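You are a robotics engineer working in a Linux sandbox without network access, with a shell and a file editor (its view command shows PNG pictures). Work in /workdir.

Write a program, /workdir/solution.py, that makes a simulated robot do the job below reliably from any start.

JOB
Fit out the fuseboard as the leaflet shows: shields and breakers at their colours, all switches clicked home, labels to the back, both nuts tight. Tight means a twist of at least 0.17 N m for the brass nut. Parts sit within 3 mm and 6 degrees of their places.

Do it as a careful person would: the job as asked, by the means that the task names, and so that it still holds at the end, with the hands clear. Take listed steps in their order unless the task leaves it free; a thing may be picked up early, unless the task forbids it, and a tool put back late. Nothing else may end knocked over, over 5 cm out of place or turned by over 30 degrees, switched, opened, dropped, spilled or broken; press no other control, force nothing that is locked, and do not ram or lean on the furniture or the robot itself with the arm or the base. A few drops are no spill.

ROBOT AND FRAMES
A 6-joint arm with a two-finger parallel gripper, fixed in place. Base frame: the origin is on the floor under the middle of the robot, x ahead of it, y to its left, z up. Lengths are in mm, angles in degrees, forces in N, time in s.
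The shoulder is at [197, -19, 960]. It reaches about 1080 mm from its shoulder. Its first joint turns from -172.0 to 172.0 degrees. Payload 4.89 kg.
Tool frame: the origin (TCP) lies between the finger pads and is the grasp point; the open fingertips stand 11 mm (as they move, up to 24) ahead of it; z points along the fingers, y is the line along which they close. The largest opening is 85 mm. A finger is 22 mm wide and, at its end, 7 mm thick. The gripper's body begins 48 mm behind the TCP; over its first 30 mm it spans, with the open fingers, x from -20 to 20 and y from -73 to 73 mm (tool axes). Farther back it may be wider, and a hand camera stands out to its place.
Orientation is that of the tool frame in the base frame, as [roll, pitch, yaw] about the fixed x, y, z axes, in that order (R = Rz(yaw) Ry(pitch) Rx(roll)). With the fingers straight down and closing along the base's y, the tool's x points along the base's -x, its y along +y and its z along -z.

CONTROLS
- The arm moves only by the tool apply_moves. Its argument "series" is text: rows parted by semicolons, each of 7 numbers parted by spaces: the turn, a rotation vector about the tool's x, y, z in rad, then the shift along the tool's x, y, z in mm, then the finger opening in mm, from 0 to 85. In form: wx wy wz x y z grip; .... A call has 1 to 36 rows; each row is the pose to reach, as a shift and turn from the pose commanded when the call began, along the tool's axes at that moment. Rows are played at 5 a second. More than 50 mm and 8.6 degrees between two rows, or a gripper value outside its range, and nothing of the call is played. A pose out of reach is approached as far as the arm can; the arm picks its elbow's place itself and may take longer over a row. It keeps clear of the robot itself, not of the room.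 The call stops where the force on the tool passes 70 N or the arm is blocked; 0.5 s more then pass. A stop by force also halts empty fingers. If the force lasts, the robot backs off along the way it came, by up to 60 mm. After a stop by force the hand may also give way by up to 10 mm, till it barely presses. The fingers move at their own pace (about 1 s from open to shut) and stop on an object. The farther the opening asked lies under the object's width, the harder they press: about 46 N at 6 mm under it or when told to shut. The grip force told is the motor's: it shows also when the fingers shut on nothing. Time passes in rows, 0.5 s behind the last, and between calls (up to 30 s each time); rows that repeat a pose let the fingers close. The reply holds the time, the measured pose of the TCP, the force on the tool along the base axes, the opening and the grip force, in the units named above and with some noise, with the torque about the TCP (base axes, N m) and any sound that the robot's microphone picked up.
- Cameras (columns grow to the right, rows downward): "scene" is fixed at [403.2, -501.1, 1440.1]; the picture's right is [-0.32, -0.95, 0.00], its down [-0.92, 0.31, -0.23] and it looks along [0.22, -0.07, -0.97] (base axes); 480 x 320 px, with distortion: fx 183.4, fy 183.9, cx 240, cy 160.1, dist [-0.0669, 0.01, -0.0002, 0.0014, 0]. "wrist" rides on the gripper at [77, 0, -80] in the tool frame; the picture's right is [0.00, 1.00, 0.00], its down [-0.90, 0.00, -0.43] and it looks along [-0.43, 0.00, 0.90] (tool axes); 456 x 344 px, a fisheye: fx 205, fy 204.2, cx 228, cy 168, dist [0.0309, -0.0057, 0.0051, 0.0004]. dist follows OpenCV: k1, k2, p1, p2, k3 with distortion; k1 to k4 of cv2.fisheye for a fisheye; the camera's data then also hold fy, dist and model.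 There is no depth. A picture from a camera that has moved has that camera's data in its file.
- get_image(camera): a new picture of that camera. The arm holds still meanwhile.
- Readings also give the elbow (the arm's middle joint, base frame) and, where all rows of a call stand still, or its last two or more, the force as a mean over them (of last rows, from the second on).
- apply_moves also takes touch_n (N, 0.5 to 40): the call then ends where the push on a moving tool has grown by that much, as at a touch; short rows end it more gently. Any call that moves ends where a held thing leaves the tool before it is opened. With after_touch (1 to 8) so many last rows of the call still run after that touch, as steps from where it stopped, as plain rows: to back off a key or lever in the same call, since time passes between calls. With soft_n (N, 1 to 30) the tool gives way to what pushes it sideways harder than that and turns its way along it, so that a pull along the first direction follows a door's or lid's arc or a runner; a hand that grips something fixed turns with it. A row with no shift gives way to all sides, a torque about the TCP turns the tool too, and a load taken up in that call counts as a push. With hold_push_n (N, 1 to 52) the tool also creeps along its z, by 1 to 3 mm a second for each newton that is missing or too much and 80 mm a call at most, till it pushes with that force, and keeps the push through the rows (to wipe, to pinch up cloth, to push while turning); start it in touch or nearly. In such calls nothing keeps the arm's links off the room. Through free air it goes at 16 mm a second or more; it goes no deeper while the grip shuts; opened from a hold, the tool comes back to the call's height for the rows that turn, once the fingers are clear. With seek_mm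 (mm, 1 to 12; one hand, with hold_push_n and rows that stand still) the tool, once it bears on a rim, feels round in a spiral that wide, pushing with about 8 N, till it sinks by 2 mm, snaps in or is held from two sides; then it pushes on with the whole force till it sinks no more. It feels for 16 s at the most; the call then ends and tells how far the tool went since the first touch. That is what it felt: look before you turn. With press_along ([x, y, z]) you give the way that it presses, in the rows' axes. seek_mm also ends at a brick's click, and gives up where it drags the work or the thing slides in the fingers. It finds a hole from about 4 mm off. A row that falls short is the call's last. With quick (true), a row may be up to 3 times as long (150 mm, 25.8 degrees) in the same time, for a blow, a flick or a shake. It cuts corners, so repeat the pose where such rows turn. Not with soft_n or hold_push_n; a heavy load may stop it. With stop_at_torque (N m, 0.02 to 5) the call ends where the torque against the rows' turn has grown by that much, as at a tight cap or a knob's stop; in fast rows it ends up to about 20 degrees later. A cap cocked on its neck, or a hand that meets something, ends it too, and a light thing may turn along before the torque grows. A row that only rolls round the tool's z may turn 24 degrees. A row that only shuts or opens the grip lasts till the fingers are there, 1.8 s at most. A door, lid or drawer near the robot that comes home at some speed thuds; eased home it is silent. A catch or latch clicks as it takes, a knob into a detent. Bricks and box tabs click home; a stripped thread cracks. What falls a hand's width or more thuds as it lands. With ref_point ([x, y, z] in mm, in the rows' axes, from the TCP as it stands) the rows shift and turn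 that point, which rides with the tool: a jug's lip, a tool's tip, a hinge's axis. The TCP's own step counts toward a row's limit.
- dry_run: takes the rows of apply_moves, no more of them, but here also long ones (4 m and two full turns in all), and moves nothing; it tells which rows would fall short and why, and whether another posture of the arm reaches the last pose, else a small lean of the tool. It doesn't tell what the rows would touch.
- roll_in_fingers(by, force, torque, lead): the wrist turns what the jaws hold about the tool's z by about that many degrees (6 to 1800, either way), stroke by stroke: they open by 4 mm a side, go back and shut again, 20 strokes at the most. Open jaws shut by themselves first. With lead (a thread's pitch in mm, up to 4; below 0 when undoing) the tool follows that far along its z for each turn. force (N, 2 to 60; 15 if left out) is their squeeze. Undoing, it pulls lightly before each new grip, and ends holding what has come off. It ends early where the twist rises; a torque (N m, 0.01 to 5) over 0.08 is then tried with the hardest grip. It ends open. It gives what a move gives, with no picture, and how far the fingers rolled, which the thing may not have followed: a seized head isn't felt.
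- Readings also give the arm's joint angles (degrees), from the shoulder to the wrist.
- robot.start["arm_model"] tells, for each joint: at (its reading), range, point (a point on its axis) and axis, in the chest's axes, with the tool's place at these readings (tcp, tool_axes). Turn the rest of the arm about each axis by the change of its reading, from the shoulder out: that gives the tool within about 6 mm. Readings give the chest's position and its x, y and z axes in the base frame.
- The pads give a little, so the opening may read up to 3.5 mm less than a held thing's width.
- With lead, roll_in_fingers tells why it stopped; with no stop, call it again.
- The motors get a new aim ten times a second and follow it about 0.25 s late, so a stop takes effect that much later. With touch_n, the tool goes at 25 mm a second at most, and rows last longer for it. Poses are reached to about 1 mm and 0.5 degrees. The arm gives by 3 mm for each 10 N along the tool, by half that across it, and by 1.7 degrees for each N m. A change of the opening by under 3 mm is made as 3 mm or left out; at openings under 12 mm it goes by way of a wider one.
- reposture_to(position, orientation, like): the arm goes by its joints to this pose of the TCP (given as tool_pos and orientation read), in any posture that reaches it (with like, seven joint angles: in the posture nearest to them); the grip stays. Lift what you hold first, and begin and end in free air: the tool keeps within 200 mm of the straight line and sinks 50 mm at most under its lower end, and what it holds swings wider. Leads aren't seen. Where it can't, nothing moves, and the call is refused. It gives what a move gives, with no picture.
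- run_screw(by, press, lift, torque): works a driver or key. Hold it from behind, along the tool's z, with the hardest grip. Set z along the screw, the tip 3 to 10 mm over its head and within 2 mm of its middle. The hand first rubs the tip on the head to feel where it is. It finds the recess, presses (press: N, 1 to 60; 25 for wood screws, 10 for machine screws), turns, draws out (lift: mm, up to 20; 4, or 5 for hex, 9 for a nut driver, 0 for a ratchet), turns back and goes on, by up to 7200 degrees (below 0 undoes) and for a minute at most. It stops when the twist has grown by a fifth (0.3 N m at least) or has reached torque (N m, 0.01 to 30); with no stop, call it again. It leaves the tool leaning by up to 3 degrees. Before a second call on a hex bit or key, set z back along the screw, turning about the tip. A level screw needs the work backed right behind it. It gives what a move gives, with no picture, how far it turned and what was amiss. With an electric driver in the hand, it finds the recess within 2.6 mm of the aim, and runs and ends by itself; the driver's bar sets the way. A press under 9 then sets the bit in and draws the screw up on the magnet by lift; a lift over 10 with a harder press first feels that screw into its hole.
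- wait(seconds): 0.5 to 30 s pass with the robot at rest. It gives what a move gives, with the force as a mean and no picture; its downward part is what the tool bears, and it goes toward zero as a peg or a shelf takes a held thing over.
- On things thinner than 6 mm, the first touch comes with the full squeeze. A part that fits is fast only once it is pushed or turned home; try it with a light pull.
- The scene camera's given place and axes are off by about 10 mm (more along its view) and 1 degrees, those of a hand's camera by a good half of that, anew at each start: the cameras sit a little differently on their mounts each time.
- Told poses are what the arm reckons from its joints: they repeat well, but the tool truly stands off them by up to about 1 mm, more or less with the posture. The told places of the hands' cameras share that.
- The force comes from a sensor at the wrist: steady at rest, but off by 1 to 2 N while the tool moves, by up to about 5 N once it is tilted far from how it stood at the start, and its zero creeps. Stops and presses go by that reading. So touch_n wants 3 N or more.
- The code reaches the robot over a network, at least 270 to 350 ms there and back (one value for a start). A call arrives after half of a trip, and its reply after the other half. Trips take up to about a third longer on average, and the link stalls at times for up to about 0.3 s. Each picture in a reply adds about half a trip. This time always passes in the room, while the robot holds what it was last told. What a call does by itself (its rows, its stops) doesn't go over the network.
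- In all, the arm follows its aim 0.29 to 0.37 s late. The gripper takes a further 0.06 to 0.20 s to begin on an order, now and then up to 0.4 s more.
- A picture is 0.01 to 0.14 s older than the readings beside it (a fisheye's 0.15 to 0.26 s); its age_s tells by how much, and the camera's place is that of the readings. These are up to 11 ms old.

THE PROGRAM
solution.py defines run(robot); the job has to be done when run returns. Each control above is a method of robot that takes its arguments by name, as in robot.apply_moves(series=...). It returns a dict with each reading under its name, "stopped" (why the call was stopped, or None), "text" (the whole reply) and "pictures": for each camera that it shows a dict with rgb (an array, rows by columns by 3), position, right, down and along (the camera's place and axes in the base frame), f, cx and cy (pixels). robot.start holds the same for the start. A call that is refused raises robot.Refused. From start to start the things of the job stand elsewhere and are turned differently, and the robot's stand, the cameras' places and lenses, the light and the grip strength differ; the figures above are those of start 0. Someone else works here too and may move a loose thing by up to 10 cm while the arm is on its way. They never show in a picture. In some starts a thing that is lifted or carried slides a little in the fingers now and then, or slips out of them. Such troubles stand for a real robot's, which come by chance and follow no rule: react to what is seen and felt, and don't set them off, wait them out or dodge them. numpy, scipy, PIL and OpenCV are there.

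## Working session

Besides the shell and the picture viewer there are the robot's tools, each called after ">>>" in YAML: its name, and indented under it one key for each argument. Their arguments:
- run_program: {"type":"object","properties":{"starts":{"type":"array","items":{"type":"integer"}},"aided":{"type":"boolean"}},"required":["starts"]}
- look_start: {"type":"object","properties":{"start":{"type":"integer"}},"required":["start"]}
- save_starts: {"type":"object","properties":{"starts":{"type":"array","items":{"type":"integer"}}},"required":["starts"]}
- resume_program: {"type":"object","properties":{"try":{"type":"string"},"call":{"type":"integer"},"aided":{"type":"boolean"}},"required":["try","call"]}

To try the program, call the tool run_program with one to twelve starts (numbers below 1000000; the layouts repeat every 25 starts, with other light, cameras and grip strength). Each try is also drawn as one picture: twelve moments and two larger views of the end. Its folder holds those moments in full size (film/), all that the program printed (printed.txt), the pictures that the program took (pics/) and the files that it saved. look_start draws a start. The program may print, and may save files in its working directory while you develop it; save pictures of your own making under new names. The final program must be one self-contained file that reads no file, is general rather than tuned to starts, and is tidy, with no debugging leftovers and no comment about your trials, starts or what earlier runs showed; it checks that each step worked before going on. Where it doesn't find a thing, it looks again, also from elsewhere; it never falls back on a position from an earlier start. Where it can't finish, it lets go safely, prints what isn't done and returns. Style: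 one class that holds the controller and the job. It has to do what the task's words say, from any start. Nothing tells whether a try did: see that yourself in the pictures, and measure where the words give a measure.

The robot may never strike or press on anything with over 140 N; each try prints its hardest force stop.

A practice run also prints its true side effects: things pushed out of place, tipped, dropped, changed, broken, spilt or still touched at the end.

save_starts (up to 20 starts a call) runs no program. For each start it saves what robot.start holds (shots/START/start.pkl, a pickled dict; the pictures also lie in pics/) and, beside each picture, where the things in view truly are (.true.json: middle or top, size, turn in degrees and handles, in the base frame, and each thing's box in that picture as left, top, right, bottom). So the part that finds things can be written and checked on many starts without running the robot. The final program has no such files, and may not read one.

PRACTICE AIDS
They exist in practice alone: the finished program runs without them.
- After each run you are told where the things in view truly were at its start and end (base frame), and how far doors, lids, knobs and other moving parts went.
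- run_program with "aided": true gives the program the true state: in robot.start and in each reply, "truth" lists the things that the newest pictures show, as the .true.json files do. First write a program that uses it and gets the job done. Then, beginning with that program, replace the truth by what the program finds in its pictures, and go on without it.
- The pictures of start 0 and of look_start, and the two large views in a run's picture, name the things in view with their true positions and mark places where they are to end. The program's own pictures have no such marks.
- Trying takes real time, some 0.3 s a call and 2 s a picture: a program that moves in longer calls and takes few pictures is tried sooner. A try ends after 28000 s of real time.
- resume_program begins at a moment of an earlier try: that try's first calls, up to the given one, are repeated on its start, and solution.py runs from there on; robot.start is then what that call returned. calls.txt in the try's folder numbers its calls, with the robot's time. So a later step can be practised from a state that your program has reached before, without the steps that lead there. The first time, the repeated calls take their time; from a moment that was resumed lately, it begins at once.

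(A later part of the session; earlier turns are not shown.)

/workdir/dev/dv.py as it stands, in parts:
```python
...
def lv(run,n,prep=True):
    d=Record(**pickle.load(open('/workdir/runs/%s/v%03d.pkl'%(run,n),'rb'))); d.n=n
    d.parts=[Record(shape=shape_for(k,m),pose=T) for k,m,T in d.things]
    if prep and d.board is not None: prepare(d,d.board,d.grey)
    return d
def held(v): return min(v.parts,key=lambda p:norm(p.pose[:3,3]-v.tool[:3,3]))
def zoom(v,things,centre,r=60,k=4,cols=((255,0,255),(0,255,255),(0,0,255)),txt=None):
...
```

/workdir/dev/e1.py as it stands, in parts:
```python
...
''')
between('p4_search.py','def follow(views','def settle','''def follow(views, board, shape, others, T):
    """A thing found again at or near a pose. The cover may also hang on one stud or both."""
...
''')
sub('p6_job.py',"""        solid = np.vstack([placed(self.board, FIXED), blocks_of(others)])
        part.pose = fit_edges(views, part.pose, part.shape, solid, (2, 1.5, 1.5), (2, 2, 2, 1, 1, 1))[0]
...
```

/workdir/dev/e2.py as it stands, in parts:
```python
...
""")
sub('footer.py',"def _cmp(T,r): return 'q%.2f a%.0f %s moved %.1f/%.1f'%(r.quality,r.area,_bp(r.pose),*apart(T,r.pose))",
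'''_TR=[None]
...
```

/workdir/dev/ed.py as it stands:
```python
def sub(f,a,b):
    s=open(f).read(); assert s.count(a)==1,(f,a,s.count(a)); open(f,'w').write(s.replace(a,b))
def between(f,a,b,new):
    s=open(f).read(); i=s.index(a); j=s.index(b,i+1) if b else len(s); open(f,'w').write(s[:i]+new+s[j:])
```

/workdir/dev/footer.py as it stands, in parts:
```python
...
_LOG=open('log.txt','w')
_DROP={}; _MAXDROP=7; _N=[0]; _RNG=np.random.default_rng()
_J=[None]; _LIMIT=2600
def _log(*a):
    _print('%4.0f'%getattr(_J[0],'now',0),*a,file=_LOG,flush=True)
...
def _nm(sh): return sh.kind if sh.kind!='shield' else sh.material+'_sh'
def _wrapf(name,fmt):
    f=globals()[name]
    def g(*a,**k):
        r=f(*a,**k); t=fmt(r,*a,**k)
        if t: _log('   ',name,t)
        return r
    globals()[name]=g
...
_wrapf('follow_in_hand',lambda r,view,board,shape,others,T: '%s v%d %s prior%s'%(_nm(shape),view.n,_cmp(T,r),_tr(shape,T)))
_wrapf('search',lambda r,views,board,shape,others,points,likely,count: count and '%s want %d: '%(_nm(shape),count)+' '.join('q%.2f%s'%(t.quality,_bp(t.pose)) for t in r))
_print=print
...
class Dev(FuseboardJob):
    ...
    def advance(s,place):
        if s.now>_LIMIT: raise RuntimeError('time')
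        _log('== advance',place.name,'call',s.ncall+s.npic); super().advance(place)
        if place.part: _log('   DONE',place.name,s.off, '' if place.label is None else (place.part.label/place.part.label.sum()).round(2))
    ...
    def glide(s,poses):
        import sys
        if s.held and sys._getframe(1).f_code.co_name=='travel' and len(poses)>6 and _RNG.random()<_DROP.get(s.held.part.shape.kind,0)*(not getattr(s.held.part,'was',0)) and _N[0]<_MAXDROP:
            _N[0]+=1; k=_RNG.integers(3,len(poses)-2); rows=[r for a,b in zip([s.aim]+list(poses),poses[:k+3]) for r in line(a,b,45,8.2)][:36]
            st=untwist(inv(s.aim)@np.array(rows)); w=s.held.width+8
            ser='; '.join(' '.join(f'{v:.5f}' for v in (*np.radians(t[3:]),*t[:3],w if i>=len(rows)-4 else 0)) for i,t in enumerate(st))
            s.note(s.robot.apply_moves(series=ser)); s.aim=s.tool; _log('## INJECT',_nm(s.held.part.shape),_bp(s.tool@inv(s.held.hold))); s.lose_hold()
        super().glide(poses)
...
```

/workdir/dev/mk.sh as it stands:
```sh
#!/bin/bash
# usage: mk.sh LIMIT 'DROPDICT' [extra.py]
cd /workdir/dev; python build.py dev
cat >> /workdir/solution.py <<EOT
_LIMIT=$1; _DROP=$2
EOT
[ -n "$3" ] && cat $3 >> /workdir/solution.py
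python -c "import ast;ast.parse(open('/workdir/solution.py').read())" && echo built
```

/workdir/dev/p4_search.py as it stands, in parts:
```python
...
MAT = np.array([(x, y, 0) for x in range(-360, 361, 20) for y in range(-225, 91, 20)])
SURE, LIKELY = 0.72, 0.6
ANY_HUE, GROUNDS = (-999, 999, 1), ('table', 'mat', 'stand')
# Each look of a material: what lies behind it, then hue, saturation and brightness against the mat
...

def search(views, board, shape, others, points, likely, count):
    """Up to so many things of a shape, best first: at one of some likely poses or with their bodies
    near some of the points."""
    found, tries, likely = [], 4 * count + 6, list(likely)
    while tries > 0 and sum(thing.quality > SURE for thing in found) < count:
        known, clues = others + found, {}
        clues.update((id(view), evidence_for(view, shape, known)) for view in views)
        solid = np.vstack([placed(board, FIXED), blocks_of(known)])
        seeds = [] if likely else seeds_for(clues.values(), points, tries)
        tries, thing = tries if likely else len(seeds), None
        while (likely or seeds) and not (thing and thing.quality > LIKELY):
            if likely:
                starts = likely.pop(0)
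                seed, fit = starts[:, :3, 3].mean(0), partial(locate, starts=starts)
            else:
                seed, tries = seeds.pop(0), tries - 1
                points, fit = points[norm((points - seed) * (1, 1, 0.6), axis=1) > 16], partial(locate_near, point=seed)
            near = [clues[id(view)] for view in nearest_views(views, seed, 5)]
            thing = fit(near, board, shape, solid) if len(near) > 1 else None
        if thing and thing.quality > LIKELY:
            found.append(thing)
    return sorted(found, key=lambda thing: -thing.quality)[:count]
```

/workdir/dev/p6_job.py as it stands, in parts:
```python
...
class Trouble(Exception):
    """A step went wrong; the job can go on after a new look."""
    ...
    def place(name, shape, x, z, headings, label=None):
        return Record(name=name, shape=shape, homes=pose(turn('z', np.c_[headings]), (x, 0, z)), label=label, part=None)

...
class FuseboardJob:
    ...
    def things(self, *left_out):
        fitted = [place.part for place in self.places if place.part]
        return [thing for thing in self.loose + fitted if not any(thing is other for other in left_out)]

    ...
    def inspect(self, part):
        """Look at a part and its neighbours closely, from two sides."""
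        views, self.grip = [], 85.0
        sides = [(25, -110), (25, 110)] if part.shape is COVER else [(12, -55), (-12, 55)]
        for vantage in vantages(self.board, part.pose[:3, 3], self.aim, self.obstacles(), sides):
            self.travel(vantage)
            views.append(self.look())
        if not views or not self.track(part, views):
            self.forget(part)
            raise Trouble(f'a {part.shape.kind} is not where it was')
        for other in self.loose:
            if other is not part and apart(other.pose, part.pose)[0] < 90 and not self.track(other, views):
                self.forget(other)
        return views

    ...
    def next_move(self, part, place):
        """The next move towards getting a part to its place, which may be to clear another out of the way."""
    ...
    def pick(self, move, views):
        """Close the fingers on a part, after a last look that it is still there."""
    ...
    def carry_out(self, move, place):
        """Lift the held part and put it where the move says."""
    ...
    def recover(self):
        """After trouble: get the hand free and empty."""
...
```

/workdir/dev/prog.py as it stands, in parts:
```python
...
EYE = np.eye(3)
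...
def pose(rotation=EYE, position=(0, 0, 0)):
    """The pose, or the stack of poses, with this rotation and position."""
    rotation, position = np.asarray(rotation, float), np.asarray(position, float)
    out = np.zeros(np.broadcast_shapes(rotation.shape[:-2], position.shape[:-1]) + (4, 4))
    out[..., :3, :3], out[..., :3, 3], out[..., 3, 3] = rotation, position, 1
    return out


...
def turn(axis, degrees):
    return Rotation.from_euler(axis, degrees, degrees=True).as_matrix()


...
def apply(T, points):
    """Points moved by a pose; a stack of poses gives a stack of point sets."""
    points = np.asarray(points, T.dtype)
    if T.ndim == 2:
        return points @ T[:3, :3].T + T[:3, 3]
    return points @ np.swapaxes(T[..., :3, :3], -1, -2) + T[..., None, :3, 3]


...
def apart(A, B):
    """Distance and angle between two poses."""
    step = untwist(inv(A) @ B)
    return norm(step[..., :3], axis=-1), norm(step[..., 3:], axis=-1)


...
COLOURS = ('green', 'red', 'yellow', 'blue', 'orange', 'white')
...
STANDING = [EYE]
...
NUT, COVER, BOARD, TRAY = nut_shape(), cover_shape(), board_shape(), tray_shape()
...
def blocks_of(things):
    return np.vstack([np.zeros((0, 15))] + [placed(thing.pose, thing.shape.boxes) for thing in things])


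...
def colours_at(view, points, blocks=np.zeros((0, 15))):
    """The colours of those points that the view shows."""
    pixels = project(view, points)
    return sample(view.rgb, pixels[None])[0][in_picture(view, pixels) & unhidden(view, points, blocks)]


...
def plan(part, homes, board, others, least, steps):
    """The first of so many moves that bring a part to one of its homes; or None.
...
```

```bash
cd /workdir/dev; python - <<'EOF'
from ed import *
sub('p4_search.py','''def search(views, board''','''def face_checked(views, shield, others):
    """A shield's pose, turned over if the views show its plain top or the two grooves across its
    underside on the other side than thought."""
    along, vote = np.arange(-25, 25.1, 0.5), 0.0
    walls = [abs(abs(along - middle) - 4) < 2.1 for middle in (-16, 16)]
    for view in views:
        eye = apply(inv(shield.pose), view.camera[:3, 3])
        points = apply(shield.pose, [(side * x, y, np.copysign(7, eye[2]))
                                     for side in (-1, 1) for x in (8.5, 9.5, 10.5) for y in along])
        colours = colours_at(view, points, blocks_of(others))
        if abs(eye[2]) > 0.5 * norm(eye) and len(colours) == len(points):
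            tone = np.log(colours + 30).reshape(2, 3, len(along), 3).mean(1)
            left, right = gaussian_filter1d(tone, 1, 1) - gaussian_filter1d(tone, 4, 1, mode='nearest')
            grooves = np.sqrt(max(min((left * right)[wall].mean() for wall in walls), 0))
            vote += np.sign(eye[2]) * (GROOVED - grooves)
    return shield.pose @ pose(turn('y', 180 * (vote < 0)))


def search(views, board''')
sub('p4_search.py',"SURE, LIKELY = 0.72, 0.6\n","SURE, LIKELY, GROOVED = 0.72, 0.6, 0.008\n")
sub('p6_job.py','''            raise Trouble(f'a {part.shape.kind} is not where it was')
''','''            raise Trouble(f'a {part.shape.kind} is not where it was')
        if part.shape.kind == 'shield':
            part.pose = face_checked(views, part, self.things(part))
''')
sub('footer.py',"_wrapf('search'","_wrapf('face_checked',lambda r,views,shield,others: apart(r,shield.pose)[1]>90 and 'TURNED OVER')\n_wrapf('search'")
sub('footer.py',"*(not getattr(s.held.part,'was',0)) and _N[0]<_MAXDROP:\n            _N[0]+=1;","and _N[0]<_MAXDROP and _WAS.get(s.cur,0)<1:\n            _N[0]+=1; _WAS[s.cur]=1;")
sub('footer.py',"_DROP={};","_WAS={}; _DROP={};")
sub('footer.py',"        _log('== advance'","        s.cur=place.name; _log('== advance'")
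EOF
cat > x_flip.py <<'EOF'
def prepare_test(j):
    def flip(part):
        for steps in (3,2):
            for tries in range(3):
                try:
                    views=j.inspect(part)
                    if steps==3 and abs(part.pose[2,2])<0.5: break
                    if steps==2 and part.pose[2,2]<-0.8: break
                    others=blocks_of(j.things(part))
                    if steps==2: STANDING[0]=turn('x',180)
                    try: move=plan(part,None,j.board,others,1.2,steps) or plan(part,None,j.board,others,0,steps)
                    finally: STANDING[0]=EYE
                    if not move: _log('no flip move'); return
                    move.seats=False; j.pick(move,views); j.carry_out(move,None); break
                except Trouble as t:
                    j.recover()
                    if not any(part is p for p in j.loose): return
    ts=j.take_stock; first=[1]
    def take_stock(views,points):
        ts(views,points)
        if first:
            first.pop(); j.cur='flip'
            for part in [p for p in j.loose if p.shape.kind=='nut']+[p for p in j.loose if p.shape.kind=='shield' and p.shape.material in _FLIP]:
                _log('== FLIP',_nm(part.shape)); flip(part)
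            for part in list(j.loose):
                if part.shape is NUT:
                    _log('== CHECK nut')
                    for k in range(4):
                        try:
                            views=j.inspect(part)
                            if part.pose[2,2]>0.9: break
                            move=j.next_move(part,j.places[-1]); 
                            if move.part is not part: break
                            j.pick(move,views); j.carry_out(move,None)
                        except Trouble: j.recover()
            j.lost_at=None
    j.take_stock=take_stock
    adv=j.advance
    def advance(place):
        if place.name=='green breaker': raise RuntimeError('enough')
        adv(place)
    j.advance=advance
_FLIP=COLOURS
EOF
./mk.sh 2600 "{}" x_flip.py
```

```text
built
```

>>> run_program:
  starts: [15,19]
  aided: true

```text
start 15: the program ran to its end; ended at 1433 s after 684 calls; force stops 0; side effects: none; picture: runs/022_start15/film.png
truly, at the start (base frame, mm): green shield middle [656.0, -325.0, 758.0], turned -50.0 degrees; red shield middle [526.0, -408.0, 758.0], turned -135.0 degrees; yellow shield middle [499.0, -263.0, 758.0], turned -157.0 degrees; blue shield middle [563.0, -215.0, 755.0], turned 25.0 degrees; orange shield middle [587.0, -362.0, 758.0], turned 94.0 degrees; white shield middle [444.0, -291.0, 758.0], turned 66.0 degrees; cover frame middle [305.0, -506.0, 757.0], turned -135.0 degrees; green-labelled breaker middle [200.0, -805.0, 787.0], turned -135.0 degrees; red-labelled breaker middle [167.0, -691.0, 787.0], turned -138.0 degrees; yellow-labelled breaker middle [157.0, -847.0, 787.0], turned -135.0 degrees; blue-labelled breaker middle [72.0, -763.0, 787.0], turned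 -135.0 degrees; orange-labelled breaker middle [76.0, -637.0, 763.0], turned -41.0 degrees; white-labelled breaker middle [242.0, -763.0, 787.0], turned -135.0 degrees; main switch block middle [733.0, -378.0, 767.0], turned 45.0 degrees; brass nut middle [596.0, -451.0, 761.0], turned -135.0 degrees; brass nut middle [658.0, -467.0, 761.0], turned -39.0 degrees
truly, at the end (base frame, mm): green shield middle [464.0, -367.0, 764.0], turned -34.0 degrees; red shield middle [526.0, -408.0, 758.0], turned -135.0 degrees; yellow shield middle [507.0, -257.0, 758.0], turned 105.0 degrees; blue shield middle [591.0, -460.0, 764.0], turned 149.0 degrees; orange shield middle [582.0, -368.0, 764.0], turned 160.0 degrees; white shield middle [446.0, -318.0, 758.0], turned 19.0 degrees; cover frame middle [305.0, -506.0, 757.0], turned -135.0 degrees; green-labelled breaker middle [200.0, -805.0, 787.0], turned -135.0 degrees; red-labelled breaker middle [167.0, -691.0, 787.0], turned -138.0 degrees; yellow-labelled breaker middle [157.0, -847.0, 787.0], turned -135.0 degrees; blue-labelled breaker middle [72.0, -763.0, 787.0], turned -135.0 degrees; orange-labelled breaker middle [76.0, -637.0, 763.0], turned -40.0 degrees; white-labelled breaker middle [242.0, -763.0, 787.0], turned -135.0 degrees; main switch block middle [734.0, -377.0, 766.0], turned 45.0 degrees; brass nut middle [564.0, -300.0, 761.0], turned 33.0 degrees; brass nut middle [658.0, -467.0, 761.0], turned -39.0 degrees
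Not done: green shield, red shield, yellow shield, blue shield, orange shield, white shield, green breaker, red breaker, yellow breaker, blue breaker, orange breaker, white breaker, main switch, cover frame, left nut, right nut
robot 1432 s, real 1364 s, cpu 94 s, 467 calls, 218 pics

start 19: the program ran to its end; ended at 728 s after 356 calls; force stops 0; side effects: none; picture: runs/022_start19/film.png
truly, at the start (base frame, mm): green shield middle [595.0, -334.0, 758.0], turned -23.0 degrees; red shield middle [490.0, -444.0, 758.0], turned -135.0 degrees; yellow shield middle [466.0, -334.0, 758.0], turned -135.0 degrees; blue shield middle [538.0, -281.0, 758.0], turned -149.0 degrees; orange shield middle [554.0, -417.0, 758.0], turned -175.0 degrees; white shield middle [423.0, -377.0, 758.0], turned -135.0 degrees; cover frame middle [270.0, -541.0, 757.0], turned -135.0 degrees; green-labelled breaker middle [164.0, -840.0, 787.0], turned -135.0 degrees; red-labelled breaker middle [122.0, -713.0, 787.0], turned -135.0 degrees; yellow-labelled breaker middle [122.0, -883.0, 787.0], turned -135.0 degrees; blue-labelled breaker middle [37.0, -798.0, 787.0], turned -135.0 degrees; orange-labelled breaker middle [26.0, -690.0, 763.0], turned -37.0 degrees; white-labelled breaker middle [207.0, -798.0, 787.0], turned -135.0 degrees; main switch block middle [706.0, -456.0, 770.0], turned -14.0 degrees; brass nut middle [572.0, -540.0, 761.0], turned 131.0 degrees; brass nut middle [668.0, -511.0, 761.0], turned 15.0 degrees
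truly, at the end (base frame, mm): green shield middle [452.0, -586.0, 793.0], turned -135.0 degrees; red shield middle [432.0, -607.0, 793.0], turned -135.0 degrees; yellow shield middle [411.0, -628.0, 793.0], turned -135.0 degrees; blue shield middle [389.0, -650.0, 793.0], turned -135.0 degrees; orange shield middle [368.0, -671.0, 793.0], turned -135.0 degrees; white shield middle [346.0, -692.0, 793.0], turned -135.0 degrees; cover frame middle [270.0, -541.0, 757.0], turned -135.0 degrees; green-labelled breaker middle [164.0, -840.0, 787.0], turned -135.0 degrees; red-labelled breaker middle [122.0, -713.0, 787.0], turned -135.0 degrees; yellow-labelled breaker middle [122.0, -883.0, 787.0], turned -135.0 degrees; blue-labelled breaker middle [37.0, -798.0, 787.0], turned -135.0 degrees; orange-labelled breaker middle [26.0, -690.0, 763.0], turned -43.0 degrees; white-labelled breaker middle [207.0, -798.0, 787.0], turned -135.0 degrees; main switch block middle [706.0, -456.0, 770.0], turned -14.0 degrees; brass nut middle [572.0, -540.0, 761.0], turned 131.0 degrees; brass nut middle [668.0, -511.0, 761.0], turned 15.0 degrees
          ^^^^^^^^^^^^^^^^^^^^^^^^^^^^
RuntimeError: enough

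robot 727 s, real 730 s, cpu 31 s, 239 calls, 118 pics
```

```bash
cd /workdir/runs/022_start15; grep -v "^ *[0-9]* *\(height\|refit\|call\|print\)" log.txt | awk '/== /{f=0} {print}' | grep -v "follow \(breaker\|main\|cover\)" | sed 's/ prior ERR.*//; s/ a[0-9]* / /' | sed -n '12,130p' | cut -c1-150
```

```text
  86 == FLIP nut
 107     follow nut v[26, 27] q0.90 (-245.0 6.0 9.3|3 -1 -154) moved 1.0/4.1 ERR(0 -1 -1 t2/0)
 107     follow red_sh v[26, 27] q1.03 (-224.6 -74.1 6.9|2 -0 -180) moved 0.9/4.0 ERR(1 -1 -0 t1/0)
 107     follow orange_sh v[26, 27] q0.96 (-300.6 -63.8 7.1|-2 -0 -131) moved 0.3/1.6 ERR(1 -1 -0 t2/0)
 107     follow nut v[26, 27] q0.93 (-276.8 61.6 9.7|1 -4 -81) moved 1.0/2.3 ERR(1 -0 -1 t3/0)
 107   pick nut (-245.0 6.0 9.3|3 -1 -154) w25/34 lean 47/45 -> (-330.0 -123.0 12.3|69 -69 69)
 113     follow nut v[28] q0.95 (-243.8 7.4 6.1|-6 2 -155) moved 3.7/6.7 ERR(1 1 -4 t5/0)
 121     gap 24.8 (-244.7 6.1 9.7|-0 0 -154)  ERR(0 -1 -1 t0/0)
 130     follow_in_hand nut v29 q0.32 (-330.1 -122.9 36.7|69 -69 70) moved 0.0/0.0 ERR(0 -0 -1 t90/90)
 145     follow nut v[30, 31] q0.83 (-331.2 -123.4 11.0|68 -69 69) moved 2.2/1.1 ERR(1 -1 -1 t89/88)
 145     follow yellow_sh v[30, 31] q1.00 (-308.2 -195.9 7.0|-1 1 158) moved 0.2/1.2 ERR(1 -1 -0 t1/0)
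 145     follow blue_sh v[30, 31] q0.89 (-387.4 -184.6 3.5|-34 -7 158) moved 0.4/0.9 ERR(1 -1 -1 t25/25)
 145     follow orange_sh v[30, 31] q1.00 (-300.2 -63.5 6.4|2 2 -131) moved 0.8/3.4 ERR(1 -1 -1 t2/0)
 145   pick nut (-331.2 -123.4 11.0|68 -69 69) w25/41 lean 61/30 -> (-330.0 -123.0 10.5|174 -47 -0)
 152     follow nut v[32] q0.93 (-331.1 -123.8 16.6|-75 -65 -64) moved 5.6/178.7 ERR(1 -1 4 t92/88)
 160     gap 24.8 (-331.2 -123.4 11.3|68 -69 69)  ERR(1 -1 -1 t89/88)
 168     follow_in_hand nut v33 q0.60 (-330.5 -123.2 35.1|174 -47 0) moved 0.0/0.0 ERR(-0 -0 -1 t180/179)
 176 == FLIP nut
 183     follow nut v[34, 35] q0.92 (-277.1 61.5 9.1|3 -1 -81) moved 0.7/3.6 ERR(1 -0 -1 t3/0)
 183 no flip move
 183 == FLIP green_sh
 191     follow green_sh v[36, 37] q0.93 (-375.3 -40.3 6.6|4 1 -95) moved 0.3/1.4 ERR(1 -0 -1 t3/0)
 191     follow orange_sh v[36, 37] q0.96 (-300.2 -63.2 6.6|4 0 -131) moved 0.4/1.8 ERR(1 -1 -1 t3/0)
 191   pick green_sh (-375.3 -40.3 6.6|4 1 -95) w58/74 lean 42/45 -> (-210.0 -147.0 13.0|91 52 -91)
 196     follow green_sh v[38] q0.92 (-375.3 -41.0 6.6|-3 -0 -95) moved 0.7/6.3 ERR(1 -1 -1 t3/0)
 205     gap 58.0 (-375.3 -40.6 6.8|-0 0 -95)  ERR(1 -0 -0 t0/0)
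 212     follow_in_hand green_sh v39 q0.85 (-210.1 -147.4 36.8|91 52 -91) moved 0.5/0.0 ERR(-0 -1 -0 t90/90)
 228     follow green_sh v[40, 41] q0.92 (-209.5 -147.2 12.3|92 52 -89) moved 1.0/1.6 ERR(1 -1 -1 t91/90)
 228     follow red_sh v[40, 41] q0.97 (-224.6 -74.2 6.9|1 -1 180) moved 0.1/1.7 ERR(1 -1 -0 t1/0)
 228     follow white_sh v[40, 41] q0.94 (-250.0 -214.7 6.9|-5 -3 -158) moved 1.2/1.8 ERR(0 -1 -0 t4/0)
 228 no flip move
 228 == FLIP red_sh
 235     follow red_sh v[42, 43] q1.01 (-225.0 -74.1 6.7|2 -1 180) moved 0.5/1.0 ERR(1 -1 -1 t2/0)
 235     follow green_sh v[42, 43] q0.92 (-209.9 -148.0 11.9|91 52 -90) moved 1.0/1.6 ERR(1 -2 -1 t90/90)
 235     follow orange_sh v[42, 43] q0.96 (-300.9 -63.7 6.7|-1 0 -131) moved 0.9/3.9 ERR(1 -1 -1 t1/0)
 235 no flip move
 235 == FLIP yellow_sh
 243     follow yellow_sh v[44, 45] q0.99 (-308.4 -195.6 7.2|2 1 158) moved 0.5/2.0 ERR(1 -1 -0 t1/0)
 243     follow blue_sh v[44, 45] q0.93 (-387.8 -184.9 3.3|-35 -6 159) moved 0.5/0.8 ERR(0 -1 -1 t25/25)
 243     follow white_sh v[44, 45] q0.99 (-249.4 -214.7 7.3|1 -1 -159) moved 0.7/4.3 ERR(1 -1 0 t1/0)
 243     follow nut v[44, 45] q0.87 (-328.1 -123.4 11.4|-36 -175 -5) moved 2.2/172.9 ERR(1 -1 1 t177/180)
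 243 no flip move
 243 == FLIP blue_sh
 250     follow blue_sh v[46, 47] q0.91 (-387.7 -184.5 3.0|-35 -6 159) moved 0.5/0.5 ERR(0 -1 -1 t25/25)
 250     follow yellow_sh v[46, 47] q0.97 (-308.4 -195.7 7.3|-1 0 158) moved 0.1/2.4 ERR(1 -1 0 t1/0)
 250     follow nut v[46, 47] q0.95 (-327.9 -123.7 7.7|3 -2 -30) moved 3.8/177.1 ERR(1 -1 -3 t4/180)
 250   pick blue_sh (-387.7 -184.5 3.0|-35 -6 159) w58/74 lean 23/45 -> (-234.0 9.0 13.0|-110 30 110)
 255     follow blue_sh v[48] q0.97 (-389.3 -184.3 1.7|-35 -6 159) moved 2.1/0.3 ERR(-1 -0 -3 t25/25)
 264     gap 58.0 (-387.7 -184.6 3.0|-35 -6 159)  ERR(0 -1 -1 t25/25)
 270     follow_in_hand blue_sh v49 q0.92 (-234.7 9.2 36.8|-110 29 111) moved 0.2/0.0 ERR(0 -0 1 t90/90)
 286     follow blue_sh v[50, 51] q0.92 (-234.6 9.4 12.5|-108 28 112) moved 1.4/2.2 ERR(1 -0 -1 t88/90)
 286     follow red_sh v[50, 51] q0.95 (-224.8 -74.0 7.0|-1 0 180) moved 0.4/2.1 ERR(1 -1 -0 t1/0)
 286     follow nut v[50, 51] q0.93 (-276.6 61.1 10.0|0 -5 -81) moved 1.1/4.5 ERR(1 -1 -0 t4/0)
 286 no flip move
 286 == FLIP orange_sh
 293     follow orange_sh v[52, 53] q1.00 (-300.4 -63.8 7.2|2 1 -131) moved 0.7/2.7 ERR(1 -1 -0 t2/0)
 293     follow red_sh v[52, 53] q1.01 (-225.0 -74.4 7.5|0 1 -180) moved 0.7/0.6 ERR(1 -1 0 t1/0)
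 293     follow nut v[52, 53] q0.93 (-328.5 -123.5 7.5|-2 -1 -29) moved 0.6/5.0 ERR(0 -1 -3 t2/180)
 293   pick orange_sh (-300.4 -63.8 7.2|2 1 -131) w58/74 lean 43/45 -> (-294.0 -63.0 13.0|110 30 -110)
 298     follow orange_sh v[54] q1.00 (-300.7 -64.1 7.3|-1 -2 -130) moved 0.4/3.5 ERR(1 -1 -0 t2/0)
 307     gap 58.0 (-300.6 -64.0 7.3|-0 0 -131)  ERR(1 -1 0 t0/0)
 314     follow_in_hand orange_sh v55 q0.56 (-293.8 -62.8 36.6|110 29 -110) moved 0.8/0.0 ERR(-0 -1 0 t90/90)
 329     follow orange_sh v[56, 57] q0.94 (-293.2 -62.8 13.1|112 29 -109) moved 0.5/1.5 ERR(0 -1 -0 t91/90)
 329     follow red_sh v[56, 57] q0.98 (-224.3 -74.4 7.2|-5 0 180) moved 0.8/2.8 ERR(1 -1 -0 t3/0)
 329     follow nut v[56, 57] q0.96 (-328.8 -123.7 7.4|-5 0 -29) moved 0.4/2.9 ERR(0 -1 -3 t5/180)
 329 no flip move
 329 == FLIP white_sh
 336     follow white_sh v[58, 59] q0.92 (-249.3 -214.9 7.1|4 -1 -159) moved 0.3/2.5 ERR(1 -1 -0 t3/0)
 336     follow green_sh v[58, 59] q0.92 (-209.7 -147.5 12.6|92 53 -89) moved 0.9/2.0 ERR(1 -2 -1 t92/90)
 336     follow yellow_sh v[58, 59] q0.99 (-308.6 -195.7 6.1|2 1 158) moved 1.2/2.5 ERR(0 -1 -1 t2/0)
 336 no flip move
 336 == CHECK nut
 343     follow nut v[60, 61] q0.94 (-327.9 -123.5 6.6|1 -5 -29) moved 1.3/7.2 ERR(1 -1 -4 t5/180)
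 343     follow yellow_sh v[60, 61] q0.99 (-308.3 -195.9 6.9|-3 0 158) moved 0.8/3.6 ERR(1 -1 -0 t2/0)
 343     follow orange_sh v[60, 61] q0.95 (-293.1 -62.8 12.8|113 28 -108) moved 0.3/1.0 ERR(1 -1 -0 t92/90)
 343 == CHECK nut
 351     follow nut v[62, 63] q0.90 (-276.8 61.3 9.3|2 -4 -81) moved 0.8/2.0 ERR(1 -1 -1 t4/0)
 351     follow blue_sh v[62, 63] q0.95 (-234.5 9.0 12.9|-112 29 109) moved 0.6/3.4 ERR(1 -1 -0 t91/90)
 351 == advance green shield call 167
 358     follow green_sh v[64, 65] q0.86 (-210.3 -147.5 12.9|92 54 -90) moved 0.7/1.1 ERR(0 -2 -0 t91/90)
 358     follow red_sh v[64, 65] q0.96 (-224.8 -74.6 6.9|0 -1 180) moved 0.5/3.1 ERR(1 -1 -0 t1/0)
 358     follow white_sh v[64, 65] q0.92 (-249.9 -214.6 7.7|-3 -3 -159) moved 0.9/5.1 ERR(0 -1 0 t3/0)
 369     follow white_sh v[66, 67] q0.93 (-249.6 -214.9 7.3|-1 -1 -159) moved 0.6/1.6 ERR(1 -1 -0 t1/0)
 369     follow green_sh v[66, 67] q0.96 (-209.9 -147.3 12.7|93 54 -89) moved 0.5/1.5 ERR(1 -1 -1 t93/90)
 369     follow yellow_sh v[66, 67] q1.00 (-308.6 -195.9 6.6|3 -0 158) moved 0.4/4.6 ERR(0 -1 -1 t2/0)
 369   pick white_sh (-249.6 -214.9 7.3|-1 -1 -159) w26/42 lean 1/0 -> (-234.0 -195.0 7.0|0 -0 180)
 377     follow white_sh v[68] q0.95 (-248.3 -217.7 10.7|-1 8 -158) moved 4.7/6.8 ERR(2 -4 3 t6/0)
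 385     gap 25.9 (-249.5 -214.8 7.3|-0 0 -159)  ERR(1 -1 0 t0/0)
 390     follow_in_hand white_sh v69 q0.84 (-233.7 -195.1 30.6|0 -0 -180) moved 0.4/0.0 ERR(1 -1 0 t0/0)
 398 == advance green shield call 187
 404     follow green_sh v[70, 71] q0.92 (-209.8 -147.2 12.6|93 53 -89) moved 0.2/0.8 ERR(1 -1 -1 t92/90)
 404     follow red_sh v[70, 71] q0.97 (-224.9 -73.9 6.5|-1 1 -180) moved 0.8/0.5 ERR(1 -1 -1 t1/0)
 404     follow white_sh v[70, 71] q0.97 (-233.8 -194.5 7.3|2 0 180) moved 0.7/1.3 ERR(0 -1 0 t1/0)
 412     follow white_sh v[72, 73] q0.98 (-233.6 -194.9 7.5|0 -1 180) moved 0.4/1.5 ERR(0 -2 0 t1/0)
 412     follow green_sh v[72, 73] q0.91 (-209.5 -147.5 13.3|94 53 -89) moved 0.8/0.9 ERR(1 -2 0 t93/90)
 412     follow yellow_sh v[72, 73] q0.99 (-308.5 -195.8 7.1|2 -0 158) moved 0.5/0.9 ERR(1 -1 -0 t2/0)
 412   pick white_sh (-233.6 -194.9 7.5|0 -1 180) w26/42 lean 1/0 -> (-234.0 -195.0 7.0|0 -0 120)
 416     follow white_sh v[74] q0.96 (-233.4 -197.9 10.1|-0 -11 179) moved 4.0/6.8 ERR(1 -5 3 t7/0)
 424     gap 25.9 (-233.6 -194.9 7.5|0 -0 180)  ERR(0 -2 0 t0/0)
 430     follow_in_hand white_sh v75 q0.77 (-233.9 -195.0 30.6|-0 -0 120) moved 0.4/0.0 ERR(0 -2 0 t0/0)
 438 == advance green shield call 207
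 444     follow green_sh v[76, 77] q0.92 (-209.6 -147.5 12.2|92 53 -90) moved 1.1/1.3 ERR(1 -2 -1 t92/90)
 444     follow red_sh v[76, 77] q0.99 (-224.4 -74.5 6.9|-3 -1 180) moved 0.9/2.1 ERR(1 -1 -0 t2/0)
 444     follow white_sh v[76, 77] q0.97 (-233.4 -194.7 6.8|-2 1 120) moved 1.0/2.1 ERR(1 -1 -0 t2/0)
 453     follow white_sh v[78, 79] q0.94 (-233.8 -195.0 7.2|-1 -0 120) moved 0.6/1.3 ERR(0 -2 -0 t1/0)
 453     follow green_sh v[78, 79] q0.94 (-209.7 -147.6 12.7|93 53 -89) moved 0.6/0.7 ERR(1 -2 -1 t92/90)
 453     follow yellow_sh v[78, 79] q1.01 (-308.8 -195.6 6.4|3 0 158) moved 0.8/0.8 ERR(0 -1 -1 t2/0)
 453   pick white_sh (-233.8 -195.0 7.2|-1 -0 120) w26/42 lean 1/0 -> (-234.0 -195.0 7.0|0 -0 180)
 457     follow white_sh v[80] q0.97 (-233.7 -195.1 8.0|-0 0 120) moved 0.8/0.9 ERR(0 -2 1 t0/0)
 465     gap 25.9 (-233.8 -194.9 7.3|0 0 120)  ERR(0 -2 0 t0/0)
 471     follow_in_hand white_sh v81 q0.85 (-233.8 -194.7 30.3|0 -0 180) moved 0.2/0.0 ERR(0 -1 0 t0/0)
 479 == advance green shield call 227
 485     follow green_sh v[82, 83] q0.92 (-209.8 -147.1 12.4|92 54 -89) moved 0.6/0.2 ERR(1 -1 -1 t92/90)
 485     follow red_sh v[82, 83] q0.96 (-224.9 -73.9 6.7|1 -1 180) moved 0.8/2.5 ERR(1 -1 -1 t1/0)
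 485     follow white_sh v[82, 83] q0.96 (-233.8 -194.4 7.5|4 0 180) moved 0.7/2.2 ERR(0 -1 0 t2/0)
 497     follow yellow_sh v[84, 85] q0.99 (-308.6 -195.5 7.0|2 -1 157) moved 0.6/1.4 ERR(0 -1 -0 t1/0)
 497     follow white_sh v[84, 85] q0.98 (-233.7 -194.7 7.7|-3 -1 180) moved 0.4/4.0 ERR(0 -1 0 t2/0)
 497     follow nut v[84, 85] q0.87 (-328.5 -123.1 11.1|-71 -163 -3) moved 4.6/174.0 ERR(0 -0 1 t177/180)
 497   pick yellow_sh (-308.6 -195.5 7.0|2 -1 157) w58/74 lean 1/0 -> (-306.0 -195.0 7.0|0 -0 120)
```

```bash
cd /workdir/runs/022_start19; grep  "==\|pick\|TROUBLE\|flip\|TURNED" log.txt | cut -c1-150 | head -60
```

```text
  81 == FLIP nut
 101 no flip move
 101 == FLIP nut
 109 no flip move
 109 == FLIP green_sh
 117 no flip move
 117 == FLIP red_sh
 124 no flip move
 124 == FLIP yellow_sh
 130   pick yellow_sh (-285.4 -168.5 6.4|0 1 -180) w58/74 lean 60/30 -> (-306.0 -195.0 13.0|91 52 -91)
 165   pick yellow_sh (-306.2 -194.9 12.5|91 53 -90) w58/74 lean 29/60 -> (-306.0 -195.0 7.0|90 -156 -0)
 196 == FLIP blue_sh
 204 no flip move
 204 == FLIP orange_sh
 210   pick orange_sh (-289.4 -46.9 6.5|1 -1 140) w58/74 lean 59/30 -> (-294.0 -51.0 13.0|69 -69 69)
 245 no flip move
 245 == FLIP white_sh
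 252   pick white_sh (-225.5 -168.3 6.7|1 -1 180) w58/74 lean 61/30 -> (-222.0 -159.0 13.0|91 52 -91)
 288 no flip move
 288 == CHECK nut
 295 == CHECK nut
 302 == advance green shield call 151
 309   pick green_sh (-377.3 -76.7 6.0|1 1 -68) w58/74 lean 2/0 -> (-98.0 0.0 42.0|0 -0 180)
 337 == advance green shield call 167
 342 == advance red shield call 171
 349   pick red_sh (-225.0 -73.5 6.4|1 1 -180) w58/74 lean 1/0 -> (-68.0 -0.0 42.0|0 0 180)
 374 == advance red shield call 187
 379 == advance yellow shield call 191
 386   pick yellow_sh (-305.4 -195.2 5.3|-90 156 1) w58/74 lean 59/30 -> (-306.0 -195.0 13.0|-91 52 91)
 415 == advance yellow shield call 207
 422   pick yellow_sh (-306.4 -195.1 13.0|-91 53 91) w58/74 lean 0/0 -> (-306.0 -195.0 13.0|69 69 -69)
 456 == advance yellow shield call 223
 462   pick yellow_sh (-305.9 -195.2 12.7|71 71 -69) w58/74 lean 32/60 -> (-306.0 -195.0 7.0|0 0 -120)
 487 == advance yellow shield call 239
 495   pick yellow_sh (-305.7 -194.5 6.5|1 1 -120) w58/74 lean 1/0 -> (-38.0 0.0 42.0|-0 -0 180)
 521 == advance yellow shield call 255
 526 == advance blue shield call 259
 534   pick blue_sh (-373.8 -155.0 6.4|-2 -1 166) w58/74 lean 2/0 -> (-8.0 -0.0 42.0|0 -0 180)
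 560 == advance blue shield call 275
 566 == advance orange shield call 279
 573   pick orange_sh (-294.1 -51.0 12.7|69 -70 69) w58/74 lean 30/60 -> (-318.0 -171.0 7.0|-0 0 120)
 601 == advance orange shield call 295
 609   pick orange_sh (-318.5 -170.7 6.9|-0 -1 120) w58/74 lean 1/0 -> (22.0 0.0 42.0|-0 0 180)
 637 == advance orange shield call 311
 643 == advance white shield call 315
 650   pick white_sh (-221.6 -159.2 12.7|91 52 -90) w58/74 lean 30/60 -> (-282.0 -195.0 7.0|0 0 -150)
 677 == advance white shield call 331
 684   pick white_sh (-281.3 -194.4 7.0|1 -0 -150) w58/74 lean 1/0 -> (52.0 0.0 42.0|0 -0 180)
 710 == advance white shield call 347
 716 == audit
    if place.name=='green breaker': raise RuntimeError('enough')
```

```bash
cd /workdir/dev; cat > t_tmp.py <<'EOF'
from dv import *
ims=[]
for n,c in ((44,(-328,-123,10)),(45,(-328,-123,10)),(46,(-328,-123,10)),(60,(-328,-123,10)),(61,(-328,-123,10)),(26,(-245,6,10)),(27,(-245,6,10)),(30,(-331,-123,11)),(31,(-331,-123,11)),(33,(-330,-123,35))):
    v=lv('022_start15',n)
    ims.append(zoom(v,[],apply(v.board,c),r=24,k=6))
cv2.imwrite('/tmp/a.png',np.vstack([np.hstack(ims[i:i+5]) for i in (0,5)]))
EOF
python t_tmp.py; cat t_plan2.py; cat all.sh; grep -a "yellow_sh v.*t[0-9]*/1[78]\|TURNED" ../runs/022_start19/log.txt | head; python t_groove.py '022*' | grep -v " 90)\| 89)" | tail -22
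```

```text
from dv import *
import sys,os
class R: start=dict(orientation=[180,0,180],tool_pos=[0,0,0],finger_gap=85,contact_force=[0,0,0],text='',stopped=None)
rng=np.random.default_rng(1)
for s in eval(sys.argv[1]):
    B,c=CAL[s]; j=FuseboardJob(R); j.board=B; fn='../data/g%d.pkl'%s
    if not os.path.exists(fn):
        B,V,tr=load(s); g=None; views=[]
        for n,v in V.items():
            if n.startswith('sur') or n in('cal0','cal4'): prepare(v,B,g); g=v.grey; views.append(v)
        j.take_stock(views,apply(B,SEARCH_POINTS))
        pickle.dump([(p.shape.kind,p.shape.material,p.pose,p.label) for p in j.loose],open(fn,'wb'))
    j.loose=[Record(shape=shape_for(k,m),pose=T,label=l,failed=[],doubted=None,fast=False) for k,m,T,l in pickle.load(open(fn,'rb'))]
    t0=time.time(); o=[]
    for pl in j.places:
        txt=''
        for _ in range(7):
            p=j.part_for(pl)
            if p is None: txt+='?'; break
            try: m=j.next_move(p,pl)
            except Trouble: txt+='X'; break
            if m.seats:
                pl.part=p; p.pose=j.home_near(m.rest,pl); j.loose=[q for q in j.loose if q is not p]; break
            txt+='(%s%d %d/%d)'%('' if m.part is p else 'BLOCKER '+m.part.shape.kind[0],m.width,lean(-(m.part.pose@m.hold)[:3,2]),lean(-(m.rest@m.hold)[:3,2]))
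            m.part.pose=m.rest if m.slotted else pose(turn('z',rng.normal(0,4))@m.rest[:3,:3],m.rest[:3,3]+rng.normal(0,1,3)*(2,2,.7))
        else: txt+='LOOP'
        if txt.count('(')>2 or any(k in txt for k in ('X','?','BLOCKER','LOOP')): o.append(pl.name+':'+txt)
    print(s,'%.1fs'%(time.time()-t0),*o,flush=True)
export OMP_NUM_THREADS=1 OPENBLAS_NUM_THREADS=1; cd /workdir/dev; python build.py; (python $1 'range(0,25,2)' $2 > /tmp/o1 2>&1 &  python $1 'range(1,25,2)' $2 > /tmp/o2 2>&1; wait); sort -s -n -k1,1 /tmp/o1 /tmp/o2
 189     follow_in_hand yellow_sh v41 q0.77 a3726 (-306.1 -195.0 31.1|90 -156 0) moved 0.6/0.0 ERR(-0 1 0 t180/180) prior ERR(0 1 0 t180/180)
 204     follow yellow_sh v[42, 43] q0.97 a3649 (-305.9 -194.9 6.3|-89 155 3) moved 1.1/2.4 ERR(-0 1 -0 t178/180)
 252     follow yellow_sh v[50, 51] q0.93 a3576 (-306.0 -194.6 6.4|-89 155 0) moved 0.4/2.0 ERR(-0 1 -0 t179/180)
 386     follow yellow_sh v[72, 73] q0.90 a4476 (-305.4 -195.2 5.3|-90 156 1) moved 1.3/1.1 ERR(0 0 -1 t179/180)
 393     follow yellow_sh v[74] q0.85 a2288 (-306.1 -196.5 4.7|-88 154 3) moved 1.6/2.2 ERR(-0 -1 -2 t177/180)
green 15 [-0.7  2.1  2.5  2.5]
red 71 [-1.9  2.2  2.7  2.7]
yellow 57 [-1.   1.1  2.2  3. ]
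blue 26 [-1.7  2.2  3.   3. ]
orange 20 [-1.7  1.5  1.9  1.9]
white 123 [-0.5  0.6  1.1  1.4]
('022_start19', 60, 'blue', 0) [ 1.   0.8  3.   3.8 -3.1]
('022_start19', 35, 'yellow', 0) [1.  0.9 3.  3.2 0.7]
('022_start15', 30, 'blue', 25) [ 1.   0.5  2.9  3.2 -4. ]
('022_start19', 33, 'red', 0) [1.  0.9 2.9 2.7 1.4]
('022_start19', 116, 'red', 0) [1.  0.9 3.8 2.6 2.7]
('022_start15', 208, 'red', 0) [1.  0.9 2.5 3.6 3.7]
('022_start19', 42, 'yellow', 180) [-1.   0.7 26.8 22.  -1.6]
('022_start19', 43, 'yellow', 180) [-1.   0.9 36.5 26.7 -1.5]
('022_start19', 50, 'yellow', 180) [-1.   0.9 33.8 39.3 -1.3]
('022_start19', 51, 'yellow', 180) [-1.   0.7  1.1  5.5  2.1]
('022_start19', 72, 'yellow', 180) [-1.   0.9 32.8 32.2  0.6]
('022_start19', 73, 'yellow', 180) [-1.   0.9 23.2 22.3  1.2]
```

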